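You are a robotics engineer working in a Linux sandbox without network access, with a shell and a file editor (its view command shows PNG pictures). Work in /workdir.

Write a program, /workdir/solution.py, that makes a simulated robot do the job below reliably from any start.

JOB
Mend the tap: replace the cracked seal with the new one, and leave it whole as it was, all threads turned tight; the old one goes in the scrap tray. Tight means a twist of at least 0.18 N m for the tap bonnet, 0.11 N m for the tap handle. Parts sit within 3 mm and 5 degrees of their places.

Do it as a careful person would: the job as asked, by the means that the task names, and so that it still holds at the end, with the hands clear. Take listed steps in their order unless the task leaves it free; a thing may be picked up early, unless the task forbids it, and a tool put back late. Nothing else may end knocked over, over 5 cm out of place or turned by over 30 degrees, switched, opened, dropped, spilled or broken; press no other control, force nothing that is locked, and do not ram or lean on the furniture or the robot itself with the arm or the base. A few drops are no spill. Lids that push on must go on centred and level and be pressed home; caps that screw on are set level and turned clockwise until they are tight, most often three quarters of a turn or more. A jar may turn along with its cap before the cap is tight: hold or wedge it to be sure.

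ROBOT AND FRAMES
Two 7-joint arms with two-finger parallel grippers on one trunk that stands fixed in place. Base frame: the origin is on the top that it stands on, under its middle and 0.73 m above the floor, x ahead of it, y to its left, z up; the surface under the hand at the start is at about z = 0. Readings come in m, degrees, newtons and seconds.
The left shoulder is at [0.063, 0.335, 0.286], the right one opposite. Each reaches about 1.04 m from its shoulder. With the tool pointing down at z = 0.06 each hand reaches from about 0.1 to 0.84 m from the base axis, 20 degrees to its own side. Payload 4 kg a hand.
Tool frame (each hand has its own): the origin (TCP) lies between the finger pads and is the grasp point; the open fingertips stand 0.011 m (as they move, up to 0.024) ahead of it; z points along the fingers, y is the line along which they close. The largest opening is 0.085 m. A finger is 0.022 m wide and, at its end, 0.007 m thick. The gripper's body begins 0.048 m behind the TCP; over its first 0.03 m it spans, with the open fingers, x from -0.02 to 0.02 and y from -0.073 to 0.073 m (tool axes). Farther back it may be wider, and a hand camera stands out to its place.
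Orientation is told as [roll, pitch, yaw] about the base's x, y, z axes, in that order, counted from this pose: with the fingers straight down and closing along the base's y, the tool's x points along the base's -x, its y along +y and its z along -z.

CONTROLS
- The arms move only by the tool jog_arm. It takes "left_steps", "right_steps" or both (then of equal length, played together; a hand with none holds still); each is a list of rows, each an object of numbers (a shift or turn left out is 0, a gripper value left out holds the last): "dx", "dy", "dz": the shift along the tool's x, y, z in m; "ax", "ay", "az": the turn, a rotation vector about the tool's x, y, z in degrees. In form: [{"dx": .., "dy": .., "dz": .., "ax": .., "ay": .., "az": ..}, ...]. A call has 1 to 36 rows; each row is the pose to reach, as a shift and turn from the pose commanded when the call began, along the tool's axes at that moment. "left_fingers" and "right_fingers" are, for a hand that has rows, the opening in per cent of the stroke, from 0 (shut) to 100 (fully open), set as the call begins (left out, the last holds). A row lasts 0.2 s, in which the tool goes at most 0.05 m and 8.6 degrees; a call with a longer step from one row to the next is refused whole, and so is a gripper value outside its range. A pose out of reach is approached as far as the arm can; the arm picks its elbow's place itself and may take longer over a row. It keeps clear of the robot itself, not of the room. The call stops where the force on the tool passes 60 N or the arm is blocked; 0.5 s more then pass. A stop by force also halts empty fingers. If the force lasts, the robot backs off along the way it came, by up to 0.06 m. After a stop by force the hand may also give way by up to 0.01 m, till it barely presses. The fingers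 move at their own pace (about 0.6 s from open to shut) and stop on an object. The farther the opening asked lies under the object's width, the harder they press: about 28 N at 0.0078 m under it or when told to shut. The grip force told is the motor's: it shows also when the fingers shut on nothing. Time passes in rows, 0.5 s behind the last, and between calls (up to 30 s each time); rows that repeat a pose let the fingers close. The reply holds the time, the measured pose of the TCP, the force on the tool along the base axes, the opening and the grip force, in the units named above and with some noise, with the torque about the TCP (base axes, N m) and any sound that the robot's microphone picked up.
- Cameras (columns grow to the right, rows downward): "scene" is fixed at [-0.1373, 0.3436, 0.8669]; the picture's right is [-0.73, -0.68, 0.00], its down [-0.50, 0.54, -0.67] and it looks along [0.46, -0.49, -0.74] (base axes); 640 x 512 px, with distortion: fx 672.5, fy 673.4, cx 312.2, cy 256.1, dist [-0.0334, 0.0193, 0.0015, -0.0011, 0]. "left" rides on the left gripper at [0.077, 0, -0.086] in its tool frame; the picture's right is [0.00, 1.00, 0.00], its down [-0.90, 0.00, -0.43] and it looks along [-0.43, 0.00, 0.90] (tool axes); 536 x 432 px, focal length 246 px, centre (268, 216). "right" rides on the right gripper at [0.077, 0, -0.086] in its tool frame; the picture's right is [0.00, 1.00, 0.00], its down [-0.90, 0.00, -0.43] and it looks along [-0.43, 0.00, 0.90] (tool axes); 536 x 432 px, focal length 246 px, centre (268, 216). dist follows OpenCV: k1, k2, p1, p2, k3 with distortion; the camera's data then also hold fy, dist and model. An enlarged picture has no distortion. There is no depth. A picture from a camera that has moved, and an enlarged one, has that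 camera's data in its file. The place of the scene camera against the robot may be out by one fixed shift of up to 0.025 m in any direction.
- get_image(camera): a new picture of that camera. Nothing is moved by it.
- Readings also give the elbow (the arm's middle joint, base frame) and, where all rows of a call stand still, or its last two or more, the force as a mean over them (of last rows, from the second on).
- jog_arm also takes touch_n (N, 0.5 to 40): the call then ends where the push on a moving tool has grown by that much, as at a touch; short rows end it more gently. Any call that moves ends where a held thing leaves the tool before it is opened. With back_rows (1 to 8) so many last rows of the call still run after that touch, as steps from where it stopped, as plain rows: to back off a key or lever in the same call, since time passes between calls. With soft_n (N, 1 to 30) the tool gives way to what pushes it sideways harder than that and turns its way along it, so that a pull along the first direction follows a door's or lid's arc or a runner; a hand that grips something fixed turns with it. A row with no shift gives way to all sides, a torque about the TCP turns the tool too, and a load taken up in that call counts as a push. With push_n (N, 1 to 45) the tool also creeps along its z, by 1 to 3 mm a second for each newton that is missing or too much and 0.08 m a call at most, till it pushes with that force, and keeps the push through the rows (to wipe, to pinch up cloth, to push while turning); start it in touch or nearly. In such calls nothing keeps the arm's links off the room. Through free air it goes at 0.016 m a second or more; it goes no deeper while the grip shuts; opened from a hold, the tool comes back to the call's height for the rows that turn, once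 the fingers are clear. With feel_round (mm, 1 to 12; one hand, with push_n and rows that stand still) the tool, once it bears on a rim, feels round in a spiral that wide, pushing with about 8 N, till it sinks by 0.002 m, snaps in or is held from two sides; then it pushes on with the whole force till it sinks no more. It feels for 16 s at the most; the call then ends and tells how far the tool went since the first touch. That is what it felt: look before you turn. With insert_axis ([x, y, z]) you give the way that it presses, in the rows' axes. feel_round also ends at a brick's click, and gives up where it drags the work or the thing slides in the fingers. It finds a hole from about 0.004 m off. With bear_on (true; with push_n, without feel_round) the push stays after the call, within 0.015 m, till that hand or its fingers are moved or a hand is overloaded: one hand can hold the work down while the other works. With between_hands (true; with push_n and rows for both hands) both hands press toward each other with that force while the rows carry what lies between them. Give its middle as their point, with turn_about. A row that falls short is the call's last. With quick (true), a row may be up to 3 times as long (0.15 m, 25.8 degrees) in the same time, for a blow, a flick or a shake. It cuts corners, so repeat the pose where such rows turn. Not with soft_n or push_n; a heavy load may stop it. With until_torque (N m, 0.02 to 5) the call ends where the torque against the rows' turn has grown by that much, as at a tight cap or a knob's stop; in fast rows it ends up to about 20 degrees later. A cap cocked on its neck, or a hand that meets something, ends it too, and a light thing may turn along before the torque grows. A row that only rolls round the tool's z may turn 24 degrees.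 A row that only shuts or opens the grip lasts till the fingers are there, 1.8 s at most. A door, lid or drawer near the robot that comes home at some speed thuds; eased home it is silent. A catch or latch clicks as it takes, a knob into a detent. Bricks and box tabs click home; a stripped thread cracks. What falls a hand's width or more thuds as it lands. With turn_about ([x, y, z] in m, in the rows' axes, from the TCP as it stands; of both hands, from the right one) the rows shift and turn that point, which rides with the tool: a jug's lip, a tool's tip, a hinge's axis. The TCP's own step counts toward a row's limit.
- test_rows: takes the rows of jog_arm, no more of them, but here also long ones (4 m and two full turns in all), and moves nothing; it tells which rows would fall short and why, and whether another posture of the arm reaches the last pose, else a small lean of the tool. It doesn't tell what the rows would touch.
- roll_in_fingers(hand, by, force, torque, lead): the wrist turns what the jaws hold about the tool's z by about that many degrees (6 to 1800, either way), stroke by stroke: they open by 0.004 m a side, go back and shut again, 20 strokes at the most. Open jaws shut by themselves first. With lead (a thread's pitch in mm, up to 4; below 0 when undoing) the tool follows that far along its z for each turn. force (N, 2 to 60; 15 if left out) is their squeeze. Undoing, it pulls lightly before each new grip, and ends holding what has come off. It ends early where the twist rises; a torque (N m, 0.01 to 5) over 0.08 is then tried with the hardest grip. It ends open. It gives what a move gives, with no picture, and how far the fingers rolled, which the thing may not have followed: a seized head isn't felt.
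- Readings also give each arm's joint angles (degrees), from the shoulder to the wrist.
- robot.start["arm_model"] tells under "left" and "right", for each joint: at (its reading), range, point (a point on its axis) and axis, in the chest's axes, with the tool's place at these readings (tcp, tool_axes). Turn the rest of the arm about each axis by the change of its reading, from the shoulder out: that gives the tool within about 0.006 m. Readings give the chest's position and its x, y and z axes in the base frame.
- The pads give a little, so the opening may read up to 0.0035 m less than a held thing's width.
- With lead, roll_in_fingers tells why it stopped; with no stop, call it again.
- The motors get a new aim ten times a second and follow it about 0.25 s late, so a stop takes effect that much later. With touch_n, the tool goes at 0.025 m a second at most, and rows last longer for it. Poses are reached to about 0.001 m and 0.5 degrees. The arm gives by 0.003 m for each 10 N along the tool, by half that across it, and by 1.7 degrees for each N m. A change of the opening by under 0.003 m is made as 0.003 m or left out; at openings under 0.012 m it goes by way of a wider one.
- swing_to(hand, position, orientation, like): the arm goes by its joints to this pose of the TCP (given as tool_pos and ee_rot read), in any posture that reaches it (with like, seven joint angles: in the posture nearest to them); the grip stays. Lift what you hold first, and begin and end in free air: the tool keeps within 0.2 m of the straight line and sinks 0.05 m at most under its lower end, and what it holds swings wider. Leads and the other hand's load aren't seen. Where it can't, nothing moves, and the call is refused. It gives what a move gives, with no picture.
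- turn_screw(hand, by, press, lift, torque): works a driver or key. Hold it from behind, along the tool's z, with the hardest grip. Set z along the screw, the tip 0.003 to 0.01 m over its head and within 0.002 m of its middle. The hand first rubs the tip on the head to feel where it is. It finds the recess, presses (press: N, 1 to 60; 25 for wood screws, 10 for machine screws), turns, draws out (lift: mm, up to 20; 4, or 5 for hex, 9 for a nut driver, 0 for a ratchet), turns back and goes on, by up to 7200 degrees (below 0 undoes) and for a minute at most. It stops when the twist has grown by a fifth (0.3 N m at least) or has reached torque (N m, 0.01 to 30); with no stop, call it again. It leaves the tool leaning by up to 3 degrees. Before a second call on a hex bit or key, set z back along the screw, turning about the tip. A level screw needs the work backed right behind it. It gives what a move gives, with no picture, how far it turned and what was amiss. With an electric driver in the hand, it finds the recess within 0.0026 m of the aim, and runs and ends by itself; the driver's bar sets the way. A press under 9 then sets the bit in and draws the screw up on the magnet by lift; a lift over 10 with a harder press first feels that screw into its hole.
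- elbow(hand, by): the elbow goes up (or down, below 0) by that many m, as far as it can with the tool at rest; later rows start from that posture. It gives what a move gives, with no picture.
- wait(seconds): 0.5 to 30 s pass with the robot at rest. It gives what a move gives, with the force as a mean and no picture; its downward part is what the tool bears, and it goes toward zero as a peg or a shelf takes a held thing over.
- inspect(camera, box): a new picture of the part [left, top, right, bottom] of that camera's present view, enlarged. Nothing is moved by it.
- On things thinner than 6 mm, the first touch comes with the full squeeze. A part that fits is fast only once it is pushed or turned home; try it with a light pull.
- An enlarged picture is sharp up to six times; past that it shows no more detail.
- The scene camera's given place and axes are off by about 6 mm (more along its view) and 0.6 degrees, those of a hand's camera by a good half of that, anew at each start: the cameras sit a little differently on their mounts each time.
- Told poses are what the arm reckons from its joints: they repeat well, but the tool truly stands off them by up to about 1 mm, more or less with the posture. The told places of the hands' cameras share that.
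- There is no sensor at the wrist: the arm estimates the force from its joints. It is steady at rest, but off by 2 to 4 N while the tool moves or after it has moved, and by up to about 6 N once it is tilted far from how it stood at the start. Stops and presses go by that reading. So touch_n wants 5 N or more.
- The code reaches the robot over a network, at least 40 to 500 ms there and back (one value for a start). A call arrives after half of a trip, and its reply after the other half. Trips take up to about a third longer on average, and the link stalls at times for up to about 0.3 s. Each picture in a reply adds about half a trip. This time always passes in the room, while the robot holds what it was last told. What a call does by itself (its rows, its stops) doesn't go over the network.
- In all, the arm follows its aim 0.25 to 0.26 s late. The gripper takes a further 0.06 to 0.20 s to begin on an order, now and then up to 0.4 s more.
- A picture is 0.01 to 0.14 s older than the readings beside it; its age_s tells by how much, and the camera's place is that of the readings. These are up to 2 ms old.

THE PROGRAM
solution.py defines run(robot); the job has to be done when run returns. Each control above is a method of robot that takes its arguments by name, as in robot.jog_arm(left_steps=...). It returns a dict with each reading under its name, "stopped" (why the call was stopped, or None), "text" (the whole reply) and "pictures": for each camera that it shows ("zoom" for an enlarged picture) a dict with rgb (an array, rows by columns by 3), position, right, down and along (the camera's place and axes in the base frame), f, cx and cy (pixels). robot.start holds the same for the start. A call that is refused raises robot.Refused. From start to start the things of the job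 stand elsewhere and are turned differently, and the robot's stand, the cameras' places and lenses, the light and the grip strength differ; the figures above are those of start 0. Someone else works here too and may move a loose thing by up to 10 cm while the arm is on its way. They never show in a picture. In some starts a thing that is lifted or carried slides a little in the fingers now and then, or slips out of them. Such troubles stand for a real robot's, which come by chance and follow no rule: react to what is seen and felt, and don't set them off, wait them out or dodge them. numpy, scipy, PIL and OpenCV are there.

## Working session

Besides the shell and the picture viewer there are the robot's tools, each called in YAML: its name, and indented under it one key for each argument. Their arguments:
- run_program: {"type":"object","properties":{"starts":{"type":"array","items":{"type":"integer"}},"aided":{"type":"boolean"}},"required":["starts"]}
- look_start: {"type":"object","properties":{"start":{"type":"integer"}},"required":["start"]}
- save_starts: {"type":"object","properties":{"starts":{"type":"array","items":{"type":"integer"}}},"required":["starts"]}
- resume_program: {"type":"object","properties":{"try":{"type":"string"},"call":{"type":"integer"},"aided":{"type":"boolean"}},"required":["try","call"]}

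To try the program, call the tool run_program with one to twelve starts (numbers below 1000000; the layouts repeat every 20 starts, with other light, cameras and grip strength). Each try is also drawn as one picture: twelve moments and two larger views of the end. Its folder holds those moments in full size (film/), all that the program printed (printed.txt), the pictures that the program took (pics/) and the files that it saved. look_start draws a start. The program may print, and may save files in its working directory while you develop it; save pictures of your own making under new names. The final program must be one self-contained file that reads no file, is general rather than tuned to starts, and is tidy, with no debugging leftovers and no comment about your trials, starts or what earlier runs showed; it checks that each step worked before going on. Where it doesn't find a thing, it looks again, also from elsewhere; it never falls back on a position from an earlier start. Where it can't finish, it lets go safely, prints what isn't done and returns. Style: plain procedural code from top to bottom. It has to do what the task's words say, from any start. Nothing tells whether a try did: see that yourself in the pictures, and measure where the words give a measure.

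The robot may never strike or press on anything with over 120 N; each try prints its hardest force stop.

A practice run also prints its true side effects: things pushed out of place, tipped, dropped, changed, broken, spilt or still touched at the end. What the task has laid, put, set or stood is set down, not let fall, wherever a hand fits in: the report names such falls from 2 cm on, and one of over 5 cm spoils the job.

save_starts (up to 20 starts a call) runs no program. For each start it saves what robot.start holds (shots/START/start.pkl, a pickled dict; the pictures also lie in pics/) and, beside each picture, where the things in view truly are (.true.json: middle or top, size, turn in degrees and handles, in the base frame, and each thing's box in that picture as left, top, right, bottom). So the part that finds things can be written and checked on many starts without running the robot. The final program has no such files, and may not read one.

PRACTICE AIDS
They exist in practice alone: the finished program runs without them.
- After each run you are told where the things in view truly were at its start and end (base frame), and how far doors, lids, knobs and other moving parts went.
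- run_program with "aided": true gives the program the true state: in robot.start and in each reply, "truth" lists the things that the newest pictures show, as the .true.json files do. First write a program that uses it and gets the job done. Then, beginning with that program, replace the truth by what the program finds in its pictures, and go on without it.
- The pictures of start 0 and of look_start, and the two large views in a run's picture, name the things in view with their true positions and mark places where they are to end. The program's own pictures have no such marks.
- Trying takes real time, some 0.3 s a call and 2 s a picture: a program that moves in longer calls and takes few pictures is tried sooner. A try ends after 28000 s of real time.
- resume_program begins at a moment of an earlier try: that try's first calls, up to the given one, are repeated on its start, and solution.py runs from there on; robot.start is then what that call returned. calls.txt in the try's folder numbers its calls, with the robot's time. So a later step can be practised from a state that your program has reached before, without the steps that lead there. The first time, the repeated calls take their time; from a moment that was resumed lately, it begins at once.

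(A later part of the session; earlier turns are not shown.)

```bash
cd /workdir; sed -n '/screw_on/,$p' runs/048_start142/log.txt | sed -n '/STEP ..handle/,$p' | grep -v -E "see handle match 0\.[0-4]|wide|overlook" | cut -c1-210 | head -150
```

```text
 501.5 #255 STEP ['handle']
 501.5 #256 plan left [120.0, -20.0, 178.0] [0.0, 0.0, 90.0] cost 0.6
 501.5 #256 put_on_stud ['handle']
 501.5 #256 pick_up ['handle']
 501.5 #257 plan left [306.0, 37.0, 64.0] [0.0, 0.0, 0.0] cost 0.0
 501.5 #258   jog l travel 9 [306.3, 37.4, 114.0] [0.0, 0.2, -0.1] F [1.2, -0.9, 0.4] Tz 0.09 w 43.2 0.0 el 0.65  
 505.8 #259 see handle match 0.92 [306.4, 37.8, 39.5] [0.0, -0.0, 1.0] moved [0.4, 0.4, 0.0] err None 038_see_handle
 505.8 #260   jog l reach_rou 2 [305.8, 37.3, 114.0] [-0.1, 0.2, -0.1] F [1.2, -0.8, 0.4] Tz 0.08 w 43.2 0.0 el 0.65  
 507.1 #261   jog l feel_to 10 [306.0, 38.3, 63.9] [0.0, 0.2, -0.1] F [1.3, -1.0, 1.6] Tz 0.16 w 43.2 0.2 el 0.64  
 509.8 #262 see handle match 0.71 [306.4, 37.6, 39.6] [0.0, -0.0, 1.0] moved [-0.0, -0.2, 0.1] err None 039_see_handle
 509.8 #263   jog l reach_rou 2 [306.9, 37.4, 63.9] [-0.1, 0.2, -0.1] F [1.6, -0.9, 1.8] Tz 0.01 w 43.2 0.1 el 0.64  
 511.2 #264   jog l feel_to 1 [306.9, 37.4, 63.9] [-0.1, 0.2, -0.1] F [1.7, -0.9, 1.8] Tz 0.0 w 43.2 0.1 el 0.64  
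 512.0 #265   jog l set_finge 1 [306.9, 37.4, 64.0] [0.0, 0.2, -0.1] F [1.7, -1.1, 2.1] Tz 0.0 w 30.1 31.1 el 0.64  
 513.3 #266   jog l feel_to 8 [306.7, 37.1, 104.2] [-0.1, 0.2, -0.1] F [1.4, -1.4, 1.1] Tz -0.05 w 18.4 0.0 el 0.65 stopped in row 8 (left hand): the held thing left the tool; the commanded pose is now the meas
 515.8 #266 >>> Setback: the handle has slipped out of the fingers.
 515.8 #266 free_the_hand []
 515.8 #267   jog l feel_to 12 [306.9, 37.4, 164.7] [-0.1, 0.2, -0.1] F [1.9, 0.3, -0.3] Tz 0.13 w 18.4 0.1 el 0.68  
 518.8 #267 look_for ['handle']
 529.8 #275 peaks [([318.0, 36.0], 0.53), ([384.0, 38.0], 0.46), ([348.0, 32.0], 0.38), ([-52.0, 352.0], 0.11)]
 529.8 #275 identify ['handle']
 529.8 #276   jog r travel 14 [279.8, -550.9, 419.3] [0.2, 0.0, -100.1] F [1.7, 1.1, -0.6] Tz 0.02 w 59.9 0.0 el 0.71  
 534.4 #277 plan left [318.0, 36.0, 130.0] [0.0, 0.0, 0.0] cost 0.0
 534.4 #278   jog l travel 11 [318.0, 36.5, 128.9] [0.2, -0.3, -0.1] F [1.9, -1.0, 0.1] Tz 0.05 w 59.9 0.1 el 0.66  
 537.7 #279 see handle match 0.79 [348.0, 35.2, 14.3] [1.0, 0.0, 0.06] moved [30.0, -0.8, -0.1] err None 045_see_handle
 537.7 #279 see handle match 0.81 [347.7, 35.2, 14.9] [1.0, 0.0, 0.06] moved [-0.3, 0.0, 0.7] err None 047_see_handle
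 537.7 #280 plan left [318.0, 36.0, 130.0] [0.0, 0.0, 60.0] cost 0.4
 537.7 #281   jog l travel 10 [318.4, 35.8, 129.6] [0.2, 0.0, 60.1] F [0.8, -0.8, 0.6] Tz 0.07 w 59.9 0.0 el 0.66  
 545.7 #282 see handle match 0.69 [348.3, 35.2, 14.3] [1.0, 0.0, 0.06] moved [30.3, -0.8, -0.1] err None 049_see_handle
 545.7 #282 see handle match 0.76 [347.7, 34.7, 15.5] [0.99, -0.01, 0.1] moved [-0.6, -0.4, 1.2] err None 051_see_handle
 545.7 #283 plan left [318.0, 36.0, 130.0] [0.0, 0.0, 150.0] cost 1.9
 545.7 #284   jog l travel 19 [318.2, 36.3, 129.7] [-0.1, -0.1, 150.1] F [1.4, 0.2, 0.4] Tz 0.06 w 59.9 0.1 el 0.63  
 555.8 #285 see handle match 0.65 [348.7, 35.4, 14.3] [1.0, 0.0, 0.06] moved [30.7, -0.6, -0.0] err None 053_see_handle
 555.8 #285 see handle match 0.68 [348.2, 35.6, 13.0] [1.0, 0.01, 0.04] moved [-0.4, 0.2, -1.3] err None 055_see_handle
 555.8 #285 see handle match 0.78 [348.1, 35.2, 14.3] [1.0, 0.0, 0.05] moved [0.1, -0.0, -0.0] err None 056_see_handle
 555.8 #285 see handle match 0.68 [348.3, 35.1, 14.2] [1.0, -0.0, 0.05] moved [0.3, -0.1, -0.1] err None 057_see_handle
 555.8 #285 see handle match 0.63 [348.6, 35.4, 14.3] [1.0, 0.0, 0.05] moved [0.6, 0.2, -0.0] err None 058_see_handle
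 555.8 #285 see handle match 0.79 [348.0, 35.2, 14.2] [1.0, 0.0, 0.06] moved [-0.3, 0.1, -0.0] err None 059_see_handle
 555.8 #285 see handle match 0.66 [348.3, 35.1, 14.2] [1.0, -0.01, 0.06] moved [-0.0, -0.1, -0.1] err None 060_see_handle
 555.8 #285 see handle match 0.64 [348.7, 35.4, 14.3] [1.0, 0.0, 0.06] moved [0.4, 0.3, -0.0] err None 061_see_handle
 555.8 #285 see handle match 0.78 [348.0, 35.2, 14.3] [1.0, 0.0, 0.05] moved [-0.7, -0.2, -0.0] err None 062_see_handle
 555.8 #285 see handle match 0.68 [348.3, 35.1, 14.3] [1.0, -0.0, 0.06] moved [-0.4, -0.3, -0.1] err None 063_see_handle
 555.8 #285 see handle match 0.65 [348.7, 35.4, 14.3] [1.0, 0.0, 0.06] moved [-0.0, 0.0, -0.0] err None 064_see_handle
 555.8 #286 plan left [120.0, -20.0, 178.0] [0.0, 0.0, 90.0] cost 0.6
 555.8 #286 put_on_stud ['handle']
 555.8 #286 pick_up ['handle']
 555.8 #287   jog l travel 16 [280.0, 550.5, 419.3] [-0.1, 0.0, 100.1] F [1.0, -1.4, 1.4] Tz 0.03 w 59.9 0.2 el 0.58  
 566.1 #288    swing_to left [0.05, 0.33, 0.71] [280.0, 549.9, 420.0] [-37.6, -0.7, 7.5, 86.6, 0.1, 93.9, 125.1] 
 572.4 #289 plan right [373.0, 35.0, 26.0] [0.0, 0.0, 0.1] cost 60.0
 572.4 #290   jog r travel 24 [370.8, 35.7, 75.5] [-0.1, 0.2, 0.3] F [-1.6, 0.4, 0.7] Tz 0.1 w 43.2 0.1 el 0.59  
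 579.7 #291 see handle match 0.72 [347.5, 35.1, 14.3] [1.0, 0.01, 0.05] moved [-1.1, -0.3, -0.1] err None 065_see_handle
 579.7 #292   jog r reach_rou 2 [373.1, 35.6, 76.0] [0.0, 0.1, 0.3] F [-3.2, 0.9, -0.3] Tz 0.17 w 43.2 0.0 el 0.59  
 581.1 #293   jog r feel_to 10 [372.8, 34.8, 26.4] [-0.1, 0.1, 0.3] F [2.4, -1.0, 0.4] Tz 0.08 w 43.2 0.0 el 0.57  
 583.8 #294 see handle match 0.72 [347.4, 35.2, 14.3] [1.0, 0.01, 0.06] moved [-0.1, 0.0, 0.1] err None 066_see_handle
 583.8 #295   jog r reach_rou 2 [372.0, 35.4, 26.7] [-0.1, 0.1, 0.3] F [2.7, -0.6, 0.0] Tz -0.01 w 43.2 0.0 el 0.57  
 585.1 #296   jog r feel_to 1 [372.6, 35.2, 26.5] [0.2, -0.1, 0.7] F [2.5, 0.6, -0.3] Tz -0.17 w 43.2 0.2 el 0.57  
 586.0 #297   jog r set_finge 1 [372.1, 35.5, 26.3] [0.2, 0.0, 0.7] F [1.8, 1.3, -0.7] Tz -0.16 w 30.8 31.0 el 0.57  
 587.2 #298   jog r feel_to 8 [372.1, 35.7, 64.5] [0.3, -0.1, 0.7] F [0.4, -0.2, -2.2] Tz 0.01 w 18.0 0.0 el 0.59 stopped in row 8 (right hand): the held thing left the tool; the commanded pose is now the measu
 589.4 #298 >>> Setback: the handle has slipped out of the fingers.
 589.4 #298 free_the_hand []
 589.4 #299   jog r feel_to 12 [371.8, 35.2, 125.3] [0.3, -0.1, 0.6] F [-1.0, -0.6, -0.4] Tz -0.07 w 18.0 0.0 el 0.61  
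 592.4 #299 look_for ['handle']
 603.8 #307 peaks [([378.0, 52.0], 0.52), ([314.0, 52.0], 0.46), ([344.0, 50.0], 0.38), ([-40.0, 382.0], 0.13)]
 603.8 #307 identify ['handle']
 603.8 #308   jog l travel 13 [279.5, 550.0, 419.7] [0.0, 0.3, 100.0] F [2.3, -1.4, 0.5] Tz -0.07 w 59.9 0.0 el 0.71  
 608.3 #309 plan right [378.0, 52.0, 130.0] [0.0, 0.0, 0.0] cost 0.0
 608.3 #310   jog r travel 12 [377.8, 52.2, 130.3] [0.2, -0.1, -0.1] F [0.9, 1.6, 0.4] Tz 0.06 w 60.5 0.0 el 0.61  
 612.0 #311 see handle match 0.51 [348.9, 52.9, 14.3] [1.0, 0.04, 0.06] moved [-29.1, 0.9, 0.0] err None 072_see_handle
 612.0 #311 see handle match 0.64 [346.5, 53.1, 19.5] [1.0, 0.04, -0.02] moved [-2.4, 0.3, 5.1] err None 074_see_handle
 612.0 #312 plan right [378.0, 52.0, 130.0] [0.0, 0.0, -60.0] cost 0.4
 612.0 #313   jog r travel 9 [378.2, 52.5, 130.5] [-0.1, -0.1, -60.0] F [-1.0, 0.2, 0.1] Tz -0.08 w 60.5 0.1 el 0.62  
 620.4 #314 see handle match 0.63 [348.8, 53.3, 14.3] [1.0, 0.03, 0.06] moved [-29.2, 1.3, 0.0] err None 076_see_handle
 620.4 #314 see handle match 0.67 [347.7, 54.1, 17.8] [1.0, 0.03, 0.01] moved [-1.1, 0.8, 3.4] err None 078_see_handle
 620.4 #315 plan right [378.0, 52.0, 130.0] [0.0, 0.0, -120.0] cost 0.8
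 620.4 #316   jog r travel 10 [377.8, 52.6, 129.7] [0.0, -0.1, -119.8] F [1.2, 1.9, -1.5] Tz 0.02 w 60.5 0.0 el 0.63  
 629.1 #317 see handle match 0.57 [349.2, 53.1, 14.4] [1.0, 0.04, 0.06] moved [-28.8, 1.1, 0.0] err None 080_see_handle
 629.1 #317 see handle match 0.67 [350.6, 54.5, 19.8] [1.0, 0.04, 0.06] moved [1.4, 1.5, 5.5] err None 082_see_handle
 629.1 #317 see handle match 0.52 [348.9, 52.9, 14.3] [1.0, 0.04, 0.05] moved [0.0, -0.0, -0.0] err None 083_see_handle
 629.1 #317 see handle match 0.56 [348.9, 52.7, 14.3] [1.0, 0.04, 0.05] moved [0.0, -0.2, 0.0] err None 084_see_handle
 629.1 #317 see handle match 0.53 [349.1, 53.0, 14.4] [1.0, 0.04, 0.05] moved [0.2, 0.1, 0.0] err None 085_see_handle
 629.1 #317 see handle match 0.65 [346.5, 53.2, 19.5] [1.0, 0.04, -0.02] moved [-0.0, 0.0, 0.0] err None 086_see_handle
 629.1 #317 see handle match 0.64 [347.2, 54.7, 19.5] [1.0, 0.02, -0.02] moved [0.7, 1.6, -0.0] err None 087_see_handle
 629.1 #317 see handle match 0.61 [348.9, 54.4, 19.5] [1.0, 0.02, -0.02] moved [2.4, 1.2, -0.0] err None 088_see_handle
 629.1 #317 see handle match 0.50 [348.9, 52.9, 14.3] [1.0, 0.04, 0.05] moved [0.1, -0.4, 0.0] err None 089_see_handle
 629.1 #317 see handle match 0.63 [348.8, 53.3, 14.4] [1.0, 0.03, 0.05] moved [-0.0, 0.0, 0.0] err None 090_see_handle
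 629.1 #317 see handle match 0.55 [349.1, 53.0, 14.4] [1.0, 0.04, 0.05] moved [0.3, -0.3, 0.0] err None 091_see_handle
 629.1 #317 see handle match 0.53 [348.9, 52.8, 14.4] [1.0, 0.04, 0.05] moved [-0.3, -0.2, 0.0] err None 092_see_handle
 629.1 #317 see handle match 0.60 [348.8, 53.5, 14.4] [1.0, 0.05, 0.05] moved [-0.4, 0.4, 0.0] err None 093_see_handle
 629.1 #317 see handle match 0.52 [349.2, 53.0, 14.4] [1.0, 0.04, 0.05] moved [-0.0, -0.0, 0.0] err None 094_see_handle
 629.1 #317 see handle match 0.60 [347.9, 54.8, 19.8] [1.0, 0.04, 0.06] moved [-2.6, 0.2, -0.0] err None 096_see_handle
 629.1 #317 see handle match 0.67 [350.6, 54.5, 19.8] [1.0, 0.04, 0.06] moved [-0.0, 0.0, 0.0] err None 097_see_handle
 629.1 #318   jog r travel 22 [279.5, -550.5, 419.4] [0.1, 0.0, -100.1] F [0.8, 1.5, -1.2] Tz 0.06 w 60.5 0.0 el 0.71  
 641.0 #319 plan left [120.0, -20.0, 178.0] [0.0, 0.0, 90.0] cost 0.6
 641.0 #319 put_on_stud ['handle']
 641.0 #319 pick_up ['handle']
 641.0 #320 plan left [371.0, 54.0, 31.0] [0.0, -10.0, 2.2] cost 60.2
 641.0 #321   jog l travel 17 [362.4, 55.1, 79.3] [0.1, -9.9, 2.0] F [0.2, -1.5, 0.2] Tz 0.05 w 43.9 0.0 el 0.64  
 646.4 #322 see handle match 0.53 [345.7, 53.0, 19.4] [1.0, 0.04, -0.02] moved [-0.9, -0.1, -0.1] err None 098_see_handle
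 646.4 #323   jog l reach_rou 2 [362.0, 53.5, 79.5] [0.1, -9.9, 2.5] F [0.3, -1.2, 0.9] Tz 0.14 w 43.9 0.0 el 0.64  
 647.8 #324   jog l feel_to 10 [369.9, 54.1, 31.3] [0.1, -9.9, 2.5] F [0.7, -0.7, 1.4] Tz 0.2 w 43.9 0.1 el 0.61  
 650.5 #326   jog l reach_rou 2 [369.3, 53.9, 31.4] [-0.1, -10.2, 3.4] F [1.8, -1.2, 1.3] Tz 0.0 w 43.9 0.1 el 0.62  
 651.9 #327   jog l feel_to 1 [368.1, 53.7, 29.8] [-0.1, -10.1, 3.5] F [1.5, -2.0, 1.1] Tz 0.11 w 43.9 0.2 el 0.61  
 653.5 #328   jog l set_finge 1 [368.2, 53.4, 30.0] [-0.1, -10.2, 3.4] F [1.5, -2.4, 1.5] Tz 0.11 w 30.8 30.2 el 0.61  
 654.7 #329   jog l feel_to 8 [361.4, 53.1, 70.2] [-0.1, -10.2, 3.5] F [1.2, -1.9, -0.7] Tz 0.1 w 30.8 30.5 el 0.64  
 657.0 #330 held handle match 0.77 [28.1, 0.5, 11.5] [-56.8, -1.6] was [25.4, 0.0, 6.2] [-56.1, -0.2] err None 100_held_handle
 657.0 #330 put_aside ['left', 'left']
 657.0 #330 peaks [([306.0, 38.0], 0.31), ([272.0, 116.0], 0.31), ([314.0, 88.0], 0.29), ([346.0, 8.0], 0.28), ([354.0, 58.0], 0.26), ([316.0, 140.0], 0.26)]
 657.0 #331 plan left [320.0, 61.0, 30.0] [0.0, -7.3, 60.0] cost 24.8
 657.0 #332   jog l travel 9 [319.8, 60.1, 70.1] [0.0, -7.3, 59.8] F [1.0, -1.3, -0.3] Tz 0.03 w 30.4 30.7 el 0.64  
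 665.5 #333 held handle match 0.74 [28.4, -0.1, 11.6] [-56.8, -1.6] was [28.1, 0.5, 11.5] [-56.8, -1.6] err None 101_held_handle
 665.5 #334   jog l bring_ove 2 [318.9, 60.8, 70.7] [0.0, -7.3, 59.8] F [0.8, -1.2, -0.1] Tz 0.01 w 30.4 30.5 el 0.64  
 666.9 #335   jog l feel_to 16 [318.7, 61.4, 29.8] [0.0, -7.3, 59.7] F [1.2, -1.1, 2.2] Tz 0.07 w 30.4 31.1 el 0.62 stopped in row 16 (left hand): the force on the tool changed by as much as was asked; the comm
 670.9 #336   jog l set_finge 1 [318.7, 61.4, 29.7] [0.0, -7.3, 59.8] F [1.7, -1.2, 1.7] Tz 0.08 w 43.6 0.0 el 0.62  
 672.0 #337   jog l set_down 3 [319.1, 61.0, 79.7] [0.0, -7.3, 59.8] F [0.4, -1.3, -0.2] Tz 0.06 w 43.6 0.0 el 0.64  
 673.2 #338 see handle match 0.75 [305.0, 37.4, 14.3] [0.52, 0.85, 0.05] moved [-1.0, -0.6, -0.1] err None 102_see_handle
 673.2 #338 pick_up ['handle']
 673.2 #339 plan left [318.0, 58.0, 25.0] [0.0, 55.0, 58.5] cost 23.7
 673.2 #340   jog l travel 4 [339.0, 93.5, 73.3] [0.1, 18.9, 58.7] F [0.6, 0.0, 0.2] Tz -0.02 w 43.6 0.0 el 0.62  
 675.4 #341   jog l travel 4 [339.8, 93.4, 73.6] [-0.1, 48.1, 58.5] F [3.1, 0.4, 0.9] Tz -0.2 w 43.6 0.0 el 0.47  
 676.9 #342    elbow left [0.37, 0.37, 0.57] [339.4, 93.5, 73.7] [-5.8, 47.5, -16.2, 115.4, -42.8, 49.5, 151.0] 
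 679.6 #343   jog l travel 3 [339.3, 92.7, 53.1] [0.3, 55.1, 58.8] F [2.6, 0.0, 0.6] Tz -0.25 w 43.6 0.1 el 0.53  
 680.9 #344 see handle match 0.68 [304.4, 37.6, 14.4] [0.52, 0.85, 0.05] moved [-0.6, 0.2, 0.1] err None 103_see_handle
 680.9 #345   jog l reach_rou 2 [338.5, 93.6, 53.1] [0.3, 55.0, 58.8] F [2.9, 0.0, 0.0] Tz -0.28 w 43.6 0.1 el 0.53  
 682.2 #346   jog l feel_to 10 [317.1, 57.8, 25.6] [0.4, 55.0, 58.8] F [1.9, 1.6, 0.5] Tz 0.1 w 43.6 0.1 el 0.5  
 684.9 #347 see handle match 0.67 [304.8, 37.9, 14.6] [0.53, 0.85, 0.05] moved [0.4, 0.3, 0.2] err None 104_see_handle
 684.9 #348   jog l reach_rou 2 [318.0, 58.8, 24.7] [0.3, 55.0, 58.8] F [2.2, 1.5, 0.0] Tz 0.02 w 43.6 0.0 el 0.5  
 686.3 #349   jog l feel_to 1 [317.9, 58.8, 24.8] [-0.6, 55.1, 58.0] F [2.1, 1.1, 0.0] Tz -0.08 w 43.6 0.0 el 0.5  
 687.1 #350   jog l set_finge 1 [317.9, 59.0, 24.9] [-0.6, 55.0, 57.8] F [2.1, 0.9, -0.4] Tz -0.14 w 30.1 31.0 el 0.5  
 688.2 #351   jog l feel_to 8 [335.1, 86.5, 48.1] [-0.5, 55.1, 57.8] F [1.6, -0.5, -0.3] Tz -0.16 w 30.1 31.2 el 0.52  
 690.5 #352 held handle match 0.72 [6.8, -0.4, 25.5] [-30.0, -0.3] was [5.8, 0.0, 26.2] [-30.7, -0.1] err None 105_held_handle
 690.5 #352 put_aside ['left', 'left']
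 690.5 #352 peaks [([306.0, 38.0], 0.31), ([272.0, 116.0], 0.31), ([314.0, 88.0], 0.29), ([346.0, 8.0], 0.28), ([354.0, 58.0], 0.26), ([316.0, 140.0], 0.26)]
 690.5 #353 plan left [275.0, 109.0, 65.0] [0.0, -31.5, 120.0] cost 3.9
 690.5 #354   jog l travel 4 [335.0, 86.4, 50.3] [-0.3, 26.8, 57.8] F [0.8, -1.2, 4.3] Tz -0.02 w 30.1 30.2 el 0.62  
 692.8 #355   jog l travel 4 [322.0, 91.8, 58.6] [-0.5, 6.3, 72.2] F [0.8, -1.4, -1.0] Tz 0.0 w 30.1 31.5 el 0.65  
 694.4 #356   jog l travel 4 [295.0, 101.5, 86.4] [-0.2, -4.3, 99.4] F [1.0, -2.2, -0.2] Tz -0.01 w 30.1 30.8 el 0.65  
 695.9 #357   jog l travel 4 [275.3, 109.5, 105.4] [-0.1, -18.7, 120.0] F [0.5, -2.2, 1.4] Tz -0.1 w 30.1 30.5 el 0.62  
 697.3 #358   jog l travel 3 [275.5, 109.8, 104.4] [0.0, -31.5, 120.0] F [0.2, -2.5, -0.4] Tz -0.03 w 30.1 30.5 el 0.58  
 698.6 #359 held handle match 0.71 [11.0, -0.5, 23.1] [-40.9, -0.1] was [6.8, -0.4, 25.5] [-30.0, -0.3] err None 106_held_handle
 698.6 #359 >>> Setback: the part has swung too far in the fingers.
 698.6 #359 free_the_hand []
 698.6 #360   jog l feel_to 12 [275.6, 109.4, 164.4] [0.2, -31.8, 119.8] F [1.3, -1.5, 0.1] Tz 0.06 w 30.1 31.0 el 0.61  
 702.7 #361 held handle match 0.67 [10.9, -0.9, 23.0] [-40.9, -0.1] was [11.0, -0.5, 23.1] [-40.9, -0.1] err None 107_held_handle
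 702.7 #361 put_aside ['left', 'left']
 702.7 #361 peaks [([306.0, 38.0], 0.31), ([272.0, 116.0], 0.31), ([314.0, 88.0], 0.29), ([346.0, 8.0], 0.28), ([354.0, 58.0], 0.26), ([316.0, 140.0], 0.26)]
 702.7 #362 plan left [317.0, 59.0, 25.0] [0.0, 44.5, 60.0] cost 28.7
 702.7 #363   jog l travel 4 [280.1, 103.9, 153.7] [0.1, -9.1, 113.2] F [1.7, -2.3, 0.3] Tz 0.02 w 30.1 31.1 el 0.67  
 707.2 #364   jog l travel 4 [298.6, 81.2, 109.3] [0.0, 1.4, 86.5] F [2.3, -2.6, 1.5] Tz -0.05 w 30.1 30.5 el 0.67  
 708.9 #365   jog l travel 4 [316.6, 58.9, 63.6] [0.2, 12.0, 60.3] F [1.5, -2.4, -0.4] Tz -0.06 w 30.1 30.9 el 0.65  
 710.3 #366   jog l travel 4 [316.9, 59.3, 63.8] [0.4, 37.8, 60.1] F [1.2, -0.9, -1.0] Tz -0.1 w 30.1 30.6 el 0.6  
 711.9 #367   jog l travel 2 [317.3, 59.1, 63.7] [-0.1, 44.5, 59.7] F [2.2, 0.0, -0.8] Tz -0.16 w 30.1 31.1 el 0.58  
```

```bash
cd /workdir; awk '$1>711' runs/048_start142/log.txt | grep -E "held|plan|>>>|set_finge|see handle match 0\.[6-9].*moved .(-?[0-9]\.)" | grep -v -E "identify" | cut -c1-190 | awk 'NR<=0 || /held|plan|>>>/' | head -70
```

```text
 713.0 #368 held handle match 0.67 [11.3, -0.3, 23.1] [-40.8, -0.5] was [10.9, -0.9, 23.0] [-40.9, -0.1] err None 108_held_handle
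 741.3 #387 plan left [292.0, 10.0, 130.0] [0.0, 0.0, 0.0] cost 0.0
 744.5 #390 plan left [292.0, 10.0, 130.0] [0.0, 0.0, 60.0] cost 0.6
 753.6 #393 plan left [292.0, 10.0, 130.0] [0.0, 0.0, 60.0] cost 2.1
 760.5 #396 plan left [120.0, -20.0, 178.0] [0.0, 0.0, 90.0] cost 0.6
 760.5 #397 plan left [318.0, 58.0, 25.0] [0.0, 55.0, 60.2] cost 23.7
 782.9 #410 held handle match 0.69 [7.2, -0.8, 25.4] [-30.2, -0.3] was [6.1, -0.0, 26.1] [-30.7, -0.0] err None 137_held_handle
 782.9 #411 plan left [275.0, 109.0, 65.0] [0.0, -31.8, 120.0] cost 4.0
 791.5 #417 held handle match 0.71 [10.5, -1.0, 23.7] [-39.8, -0.0] was [7.2, -0.8, 25.4] [-30.2, -0.3] err None 138_held_handle
 791.5 #417 >>> Setback: the part has swung too far in the fingers.
 795.8 #419 held handle match 0.61 [10.3, -0.9, 24.0] [-39.9, -0.1] was [10.5, -1.0, 23.7] [-39.8, -0.0] err None 139_held_handle
 795.8 #420 plan left [317.0, 60.0, 25.0] [0.0, 45.9, 60.0] cost 28.9
 806.1 #426 held handle match 0.60 [10.5, -0.4, 23.5] [-39.7, -0.2] was [10.3, -0.9, 24.0] [-39.9, -0.1] err None 140_held_handle
 834.6 #445 plan left [292.0, 10.0, 130.0] [0.0, 0.0, 0.0] cost 0.0
 837.9 #448 plan left [292.0, 10.0, 130.0] [0.0, 0.0, 60.0] cost 0.6
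 847.0 #451 plan left [292.0, 10.0, 130.0] [0.0, 0.0, 60.0] cost 2.1
 853.8 #454 plan left [120.0, -20.0, 178.0] [0.0, 0.0, 90.0] cost 0.6
 853.8 #455 plan left [318.0, 58.0, 25.0] [0.0, 55.0, 60.0] cost 23.7
 875.9 #468 held handle match 0.69 [6.6, -0.3, 25.5] [-30.2, -0.5] was [5.9, 0.0, 26.3] [-30.9, 0.1] err None 169_held_handle
 875.9 #469 plan left [277.0, 110.0, 65.0] [0.0, -31.8, 135.0] cost 4.0
 885.5 #476 held handle match 0.63 [10.9, -1.0, 21.8] [-43.1, 0.2] was [6.6, -0.3, 25.5] [-30.2, -0.5] err None 170_held_handle
 885.5 #476 >>> Setback: the part has swung too far in the fingers.
 889.6 #478 held handle match 0.61 [11.3, -0.6, 21.8] [-42.9, -0.3] was [10.9, -1.0, 21.8] [-43.1, 0.2] err None 171_held_handle
 889.6 #479 plan left [317.0, 58.0, 25.0] [0.0, 41.5, 60.0] cost 28.1
 900.0 #485 held handle match 0.65 [10.6, -0.3, 21.9] [-43.0, -0.6] was [11.3, -0.6, 21.8] [-42.9, -0.3] err None 172_held_handle
 928.4 #504 plan left [294.0, 10.0, 130.0] [0.0, 0.0, 0.0] cost 0.0
 931.5 #507 plan left [294.0, 10.0, 130.0] [0.0, 0.0, 45.0] cost 0.7
 939.5 #510 plan left [294.0, 10.0, 130.0] [0.0, 0.0, 45.0] cost 2.2
 946.7 #513 plan left [120.0, -20.0, 178.0] [0.0, 0.0, 90.0] cost 0.6
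 946.7 #514 plan left [318.0, 58.0, 25.0] [0.0, 55.0, 58.8] cost 23.8
 967.7 #526 held handle match 0.70 [6.8, 0.0, 25.7] [-30.2, -0.8] was [5.7, 0.0, 26.2] [-31.0, -0.0] err None 201_held_handle
 967.7 #527 plan left [277.0, 111.0, 65.0] [0.0, -31.8, 135.0] cost 4.0
 977.5 #534 held handle match 0.75 [10.4, -0.9, 23.6] [-40.0, -0.1] was [6.8, 0.0, 25.7] [-30.2, -0.8] err None 202_held_handle
 977.5 #534 >>> Setback: the part has swung too far in the fingers.
 981.5 #536 held handle match 0.68 [10.3, -0.7, 24.1] [-40.0, -0.1] was [10.4, -0.9, 23.6] [-40.0, -0.1] err None 203_held_handle
 981.5 #537 plan left [318.0, 60.0, 25.0] [0.0, 45.7, 60.0] cost 28.9
 992.1 #543 held handle match 0.64 [10.1, -0.3, 23.7] [-40.0, -0.5] was [10.3, -0.7, 24.1] [-40.0, -0.1] err None 204_held_handle
1021.0 #562 plan left [292.0, 10.0, 130.0] [0.0, 0.0, 0.0] cost 0.0
1024.1 #565 plan left [292.0, 10.0, 130.0] [0.0, 0.0, 60.0] cost 0.6
1033.3 #568 plan left [292.0, 10.0, 130.0] [0.0, 0.0, 60.0] cost 2.1
1040.6 #571 plan left [120.0, -20.0, 178.0] [0.0, 0.0, 90.0] cost 0.6
1040.6 #572 plan left [318.0, 58.0, 25.0] [0.0, 55.0, 60.3] cost 23.8
1063.5 #585 held handle match 0.68 [6.8, -0.2, 26.4] [-30.1, -0.7] was [5.6, 0.0, 26.5] [-30.7, 0.0] err None 233_held_handle
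1063.5 #586 plan left [278.0, 110.0, 66.0] [0.0, -31.7, 135.0] cost 4.0
1073.4 #593 held handle match 0.65 [11.3, -0.8, 22.5] [-43.4, -0.5] was [6.8, -0.2, 26.4] [-30.1, -0.7] err None 234_held_handle
1073.4 #593 >>> Setback: the part has swung too far in the fingers.
1077.5 #595 held handle match 0.61 [11.2, -0.8, 22.2] [-43.3, -0.4] was [11.3, -0.8, 22.5] [-43.4, -0.5] err None 235_held_handle
1077.5 #596 plan left [317.0, 58.0, 25.0] [0.0, 40.9, 60.0] cost 28.0
1088.5 #602 held handle match 0.70 [10.0, -0.7, 25.7] [-38.1, -0.4] was [11.2, -0.8, 22.2] [-43.3, -0.4] err None 236_held_handle
1090.6 #604 held handle match 0.67 [10.1, -0.6, 25.9] [-38.2, -0.2] was [10.0, -0.7, 25.7] [-38.1, -0.4] err None 237_held_handle
1119.3 #623 plan left [294.0, 10.0, 130.0] [0.0, 0.0, 0.0] cost 0.0
1122.5 #626 plan left [294.0, 10.0, 130.0] [0.0, 0.0, 45.0] cost 0.7
1131.6 #629 plan left [294.0, 10.0, 130.0] [0.0, 0.0, 45.0] cost 2.2
1139.1 #632 plan left [120.0, -20.0, 178.0] [0.0, 0.0, 90.0] cost 0.6
1139.1 #633 plan left [318.0, 57.0, 25.0] [0.0, 55.0, 59.3] cost 23.7
1161.2 #645 held handle match 0.71 [6.4, -0.5, 25.1] [-30.4, -0.5] was [5.6, -0.0, 25.8] [-31.2, 0.2] err None 266_held_handle
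1161.2 #646 plan left [277.0, 110.0, 64.0] [0.0, -32.0, 135.0] cost 4.0
1170.2 #653 held handle match 0.69 [10.7, -0.8, 21.8] [-42.1, 0.3] was [6.4, -0.5, 25.1] [-30.4, -0.5] err None 267_held_handle
1170.2 #653 >>> Setback: the part has swung too far in the fingers.
1174.4 #655 held handle match 0.65 [10.6, -1.0, 22.0] [-42.1, 0.2] was [10.7, -0.8, 21.8] [-42.1, 0.3] err None 268_held_handle
1174.4 #656 plan left [317.0, 58.0, 25.0] [0.0, 42.7, 60.0] cost 28.4
1185.7 #662 held handle match 0.64 [10.5, -0.1, 22.5] [-40.8, -0.3] was [10.6, -1.0, 22.0] [-42.1, 0.2] err None 269_held_handle
1187.8 #664 held handle match 0.66 [9.8, -0.6, 22.5] [-40.1, -0.2] was [10.5, -0.1, 22.5] [-40.8, -0.3] err None 270_held_handle
1217.9 #683 plan left [292.0, 12.0, 130.0] [0.0, 0.0, 0.0] cost 0.0
1221.2 #686 plan left [292.0, 12.0, 130.0] [0.0, 0.0, 60.0] cost 0.6
1230.0 #689 plan left [292.0, 12.0, 130.0] [0.0, 0.0, 60.0] cost 2.1
1237.1 #692 plan left [120.0, -20.0, 178.0] [0.0, 0.0, 90.0] cost 0.6
1237.1 #693 plan left [318.0, 59.0, 25.0] [0.0, 55.0, 59.9] cost 23.7
1259.9 #706 held handle match 0.73 [6.6, -0.4, 26.4] [-30.1, -0.7] was [5.7, 0.0, 26.6] [-30.6, -0.1] err None 299_held_handle
1259.9 #707 plan left [278.0, 110.0, 66.0] [0.0, -31.7, 135.0] cost 4.0
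```

```bash
cd /workdir; grep -n -B12 -A40 -m1 ">>> Setback" runs/048_start119/log.txt | grep -v -E "see handle match 0\.[0-4]" | cut -c1-210; grep -c "test " runs/048_start119/log.txt; tail -12 runs/048_start119/log.txt | cut -c1-300
```

```text
86- 164.3 #82   jog r stroke 9 [220.6, 78.7, 184.9] [0.0, -0.2, 19.7] F [1.2, 3.7, -10.6] Tz 0.04 w 30.4 38.2 el 0.59  
87- 167.0 #83   jog r stroke 7 [219.0, 78.7, 184.8] [0.0, -0.1, -100.5] F [0.4, 1.3, -0.3] Tz 0.01 w 44.1 0.1 el 0.67  
88- 170.2 #84   jog r set_finge 1 [219.7, 78.4, 184.9] [0.0, -0.1, -100.4] F [-0.5, -1.4, -0.5] Tz 0.09 w 30.4 38.3 el 0.67  
89- 171.4 #85   jog r stroke 9 [220.6, 79.1, 185.2] [0.0, -0.1, 19.9] F [1.0, 2.8, -9.0] Tz 0.07 w 30.4 37.7 el 0.6  
90- 174.2 #86   jog r stroke 7 [219.0, 79.4, 184.7] [-0.2, -0.1, -100.2] F [0.8, 0.4, -0.5] Tz -0.02 w 43.3 0.0 el 0.67  
91- 177.2 #87   jog r set_finge 1 [219.8, 79.0, 185.1] [-0.2, -0.1, -100.1] F [-1.8, 1.5, 0.2] Tz -0.01 w 30.4 38.0 el 0.67  
92- 178.2 #88   jog r stroke 9 [220.2, 79.1, 187.9] [0.0, 0.2, 19.8] F [-0.5, -0.3, -1.2] Tz -0.03 w 30.4 36.8 el 0.6  
93- 181.0 #89   jog r feel_to 3 [219.4, 78.6, 202.8] [0.0, 0.2, 19.7] F [-1.2, 0.3, -2.3] Tz -0.14 w 30.4 38.0 el 0.61  
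94- 182.2 #89 put_aside ['right', 'right']
95- 182.2 #89 peaks [([256.0, 234.0], 0.35), ([306.0, 234.0], 0.33), ([404.0, 142.0], 0.32), ([414.0, 40.0], 0.31), ([420.0, 90.0], 0.31), ([390.0, 192.0], 0.3)]
96- 182.2 #90 plan right [257.0, 234.0, 64.0] [0.0, 0.2, 0.0] cost 0.0
97- 182.2 #91   jog r travel 10 [256.8, 233.8, 202.2] [0.0, 0.3, 0.0] F [-0.6, 0.1, -0.2] Tz 0.0 w 18.2 0.0 el 0.54 stopped in row 6 (right hand): the held thing left the tool; the commanded pose is now the mea
98: 184.7 #91 >>> Setback: the handle has slipped out of the fingers.
99- 184.7 #91 free_the_hand []
100- 184.7 #92   jog r feel_to 10 [256.8, 233.8, 250.3] [0.0, 0.3, 0.1] F [-0.9, 0.8, -1.0] Tz -0.09 w 18.2 0.0 el 0.55  
101- 187.3 #92 look_for ['handle']
102- 187.3 #93   jog r overlook 14 [351.4, -149.4, 384.7] [0.1, 23.8, -5.8] F [0.3, 0.3, -1.1] Tz 0.05 w 59.7 0.2 el 0.63  
103- 190.7 #94 wide 014_wide_right
104- 190.7 #95   jog l overlook 15 [351.3, 249.5, 384.1] [-0.2, 23.9, 11.4] F [1.2, -0.7, -1.0] Tz 0.15 w 60.4 0.1 el 0.69  
105- 194.5 #96 wide 015_wide_left
106- 194.5 #97   jog r overlook 5 [390.1, -149.8, 420.2] [0.0, 0.1, -6.3] F [-1.8, -0.4, 0.1] Tz -0.02 w 59.7 0.1 el 0.68  
107- 196.3 #98 wide 016_wide_right
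108- 196.3 #99   jog l overlook 5 [389.7, 249.9, 420.7] [0.0, 0.0, 11.5] F [0.7, 0.9, 0.1] Tz 0.01 w 60.4 0.1 el 0.71  
109- 198.1 #100 wide 017_wide_left
110- 198.1 #100 peaks [([-54.0, -390.0], 0.06), ([-60.0, -434.0], 0.06), ([-60.0, 296.0], 0.04), ([266.0, 120.0], 0.03)]
111- 198.1 #100 identify ['handle']
112- 198.1 #101   jog l travel 13 [279.5, 550.0, 419.7] [0.5, 0.2, 100.1] F [4.0, 0.5, -1.2] Tz 0.29 w 60.4 0.1 el 0.71  
113- 202.3 #102   test right hand would fall short: row 6, 7, 8 (row 6: the arm would meet the robot's body; short by 0.15 m and 5.0 degrees; another pos
114- 202.3 #103   test right hand would fall short: row 6, 7, 8 (row 6: the arm would meet the robot's body; short by 0.16 m and 10.0 degrees; another po
115- 202.3 #104   test right hand would fall short: row 6, 7, 8 (row 6: joint 6, 7 at its end (1 is at the shoulder); short by 0.141 m and 5.0 degrees; a
116- 202.3 #105 plan right [-111.0, -333.0, 172.0] [0.0, -25.0, -45.0] cost 8.2
117- 202.3 #106   jog r travel 22 [-111.2, -333.5, 173.1] [0.0, -25.1, -44.9] F [0.7, -0.2, 0.4] Tz 0.15 w 59.7 0.1 el 0.69  
122- 208.3 #107 identify ['handle']
123- 208.3 #108 plan right [-99.0, -395.0, 118.0] [0.0, -25.0, -45.0] cost 5.5
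124- 208.3 #109   jog r travel 4 [-98.6, -395.5, 138.1] [0.3, -11.8, -44.8] F [0.4, 0.9, 1.2] Tz -0.04 w 59.7 0.0 el 0.7  
125- 215.1 #110   jog r travel 4 [-98.8, -395.6, 118.2] [-0.3, -25.1, -45.0] F [0.2, 0.9, 2.2] Tz 0.07 w 59.7 0.0 el 0.68  
130- 216.5 #111 identify ['handle']
131- 216.5 #112   jog r travel 4 [-80.1, -421.2, 162.0] [-0.2, -10.9, -49.5] F [-0.6, 1.3, 0.4] Tz 0.08 w 59.7 0.1 el 0.71  
132- 223.3 #113   jog r travel 4 [-1.6, -524.8, 255.6] [-0.1, -7.0, -68.1] F [-0.6, 0.8, -0.9] Tz 0.13 w 59.7 0.1 el 0.69  
133- 225.3 #114   jog r travel 4 [98.4, -550.2, 323.3] [0.2, -4.2, -81.0] F [-1.4, 1.1, -0.2] Tz -0.02 w 59.7 0.1 el 0.69  
134- 227.0 #115   jog r travel 5 [98.1, -550.2, 324.1] [0.3, -4.2, -81.0] F [-1.0, 0.7, 0.3] Tz -0.05 w 59.7 0.1 el 0.69  
135- 227.8 #116   jog r travel 6 [100.1, -550.5, 325.1] [0.8, -4.1, -81.0] F [0.1, 2.3, -1.1] Tz -0.01 w 59.7 0.0 el 0.69  
136- 228.6 #117   jog r travel 7 [101.1, -550.9, 326.8] [0.8, -4.2, -81.0] F [-0.2, 0.4, -1.1] Tz -0.04 w 59.7 0.1 el 0.69  
137- 229.4 #118   jog r travel 7 [102.1, -550.6, 328.4] [1.2, -4.1, -81.3] F [-0.2, 0.8, -0.5] Tz 0.02 w 59.7 0.1 el 0.69  
138- 230.3 #118 identify ['handle']
1396
1353.4 #2169   jog r feel_to 1 [209.6, -567.2, 382.2] [0.5, -0.8, -92.4] F [-1.1, 0.4, -0.8] Tz 0.03 w 59.7 0.1 el 0.55  
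1354.2 #2170   jog r travel 4 [210.3, -567.7, 382.1] [0.5, -0.7, -92.4] F [-0.4, -0.7, -0.1] Tz 0.08 w 59.7 0.1 el 0.55  
1355.0 #2171   jog r travel 4 [210.7, -569.1, 382.8] [0.5, -0.8, -92.4] F [-0.2, 1.0, -0.2] Tz 0.09 w 59.7 0.0 el 0.55  
1355.8 #2172   jog r travel 4 [210.6, -569.1, 382.9] [0.6, -0.8, -92.4] F [-0.4, 1.1, 0.3] Tz 0.09 w 59.7 0.0 el 0.55  
1356.6 #2172 >>> Setback while withdrawing: the right arm did not get to where it was sent.
1356.6 #2172 free_the_hand []
1356.6 #2173   jog r feel_to 1 [210.6, -569.0, 382.9] [0.5, -0.8, -92.4] F [-0.2, 0.9, 0.4] Tz 0.09 w 59.7 0.0 el 0.55  
1357.4 #2174   jog r travel 4 [211.4, -569.5, 382.8] [0.7, -0.3, -93.0] F [-0.7, -0.2, 0.2] Tz 0.11 w 59.7 0.0 el 0.55  
1358.3 #2175   jog r travel 4 [211.6, -569.3, 382.6] [0.6, -0.5, -92.8] F [-0.1, -0.9, -0.9] Tz 0.11 w 59.7 0.1 el 0.55  
1359.1 #2176   jog r travel 4 [212.5, -569.8, 383.5] [0.6, -0.4, -92.8] F [0.1, -0.8, -1.0] Tz 0.06 w 59.7 0.1 el 0.55  
1359.8 #2176 >>> Setback while withdrawing: the right arm did not get to where it was sent.
1359.8 #2176 tap [219.7, 78.6, 3.3]
```

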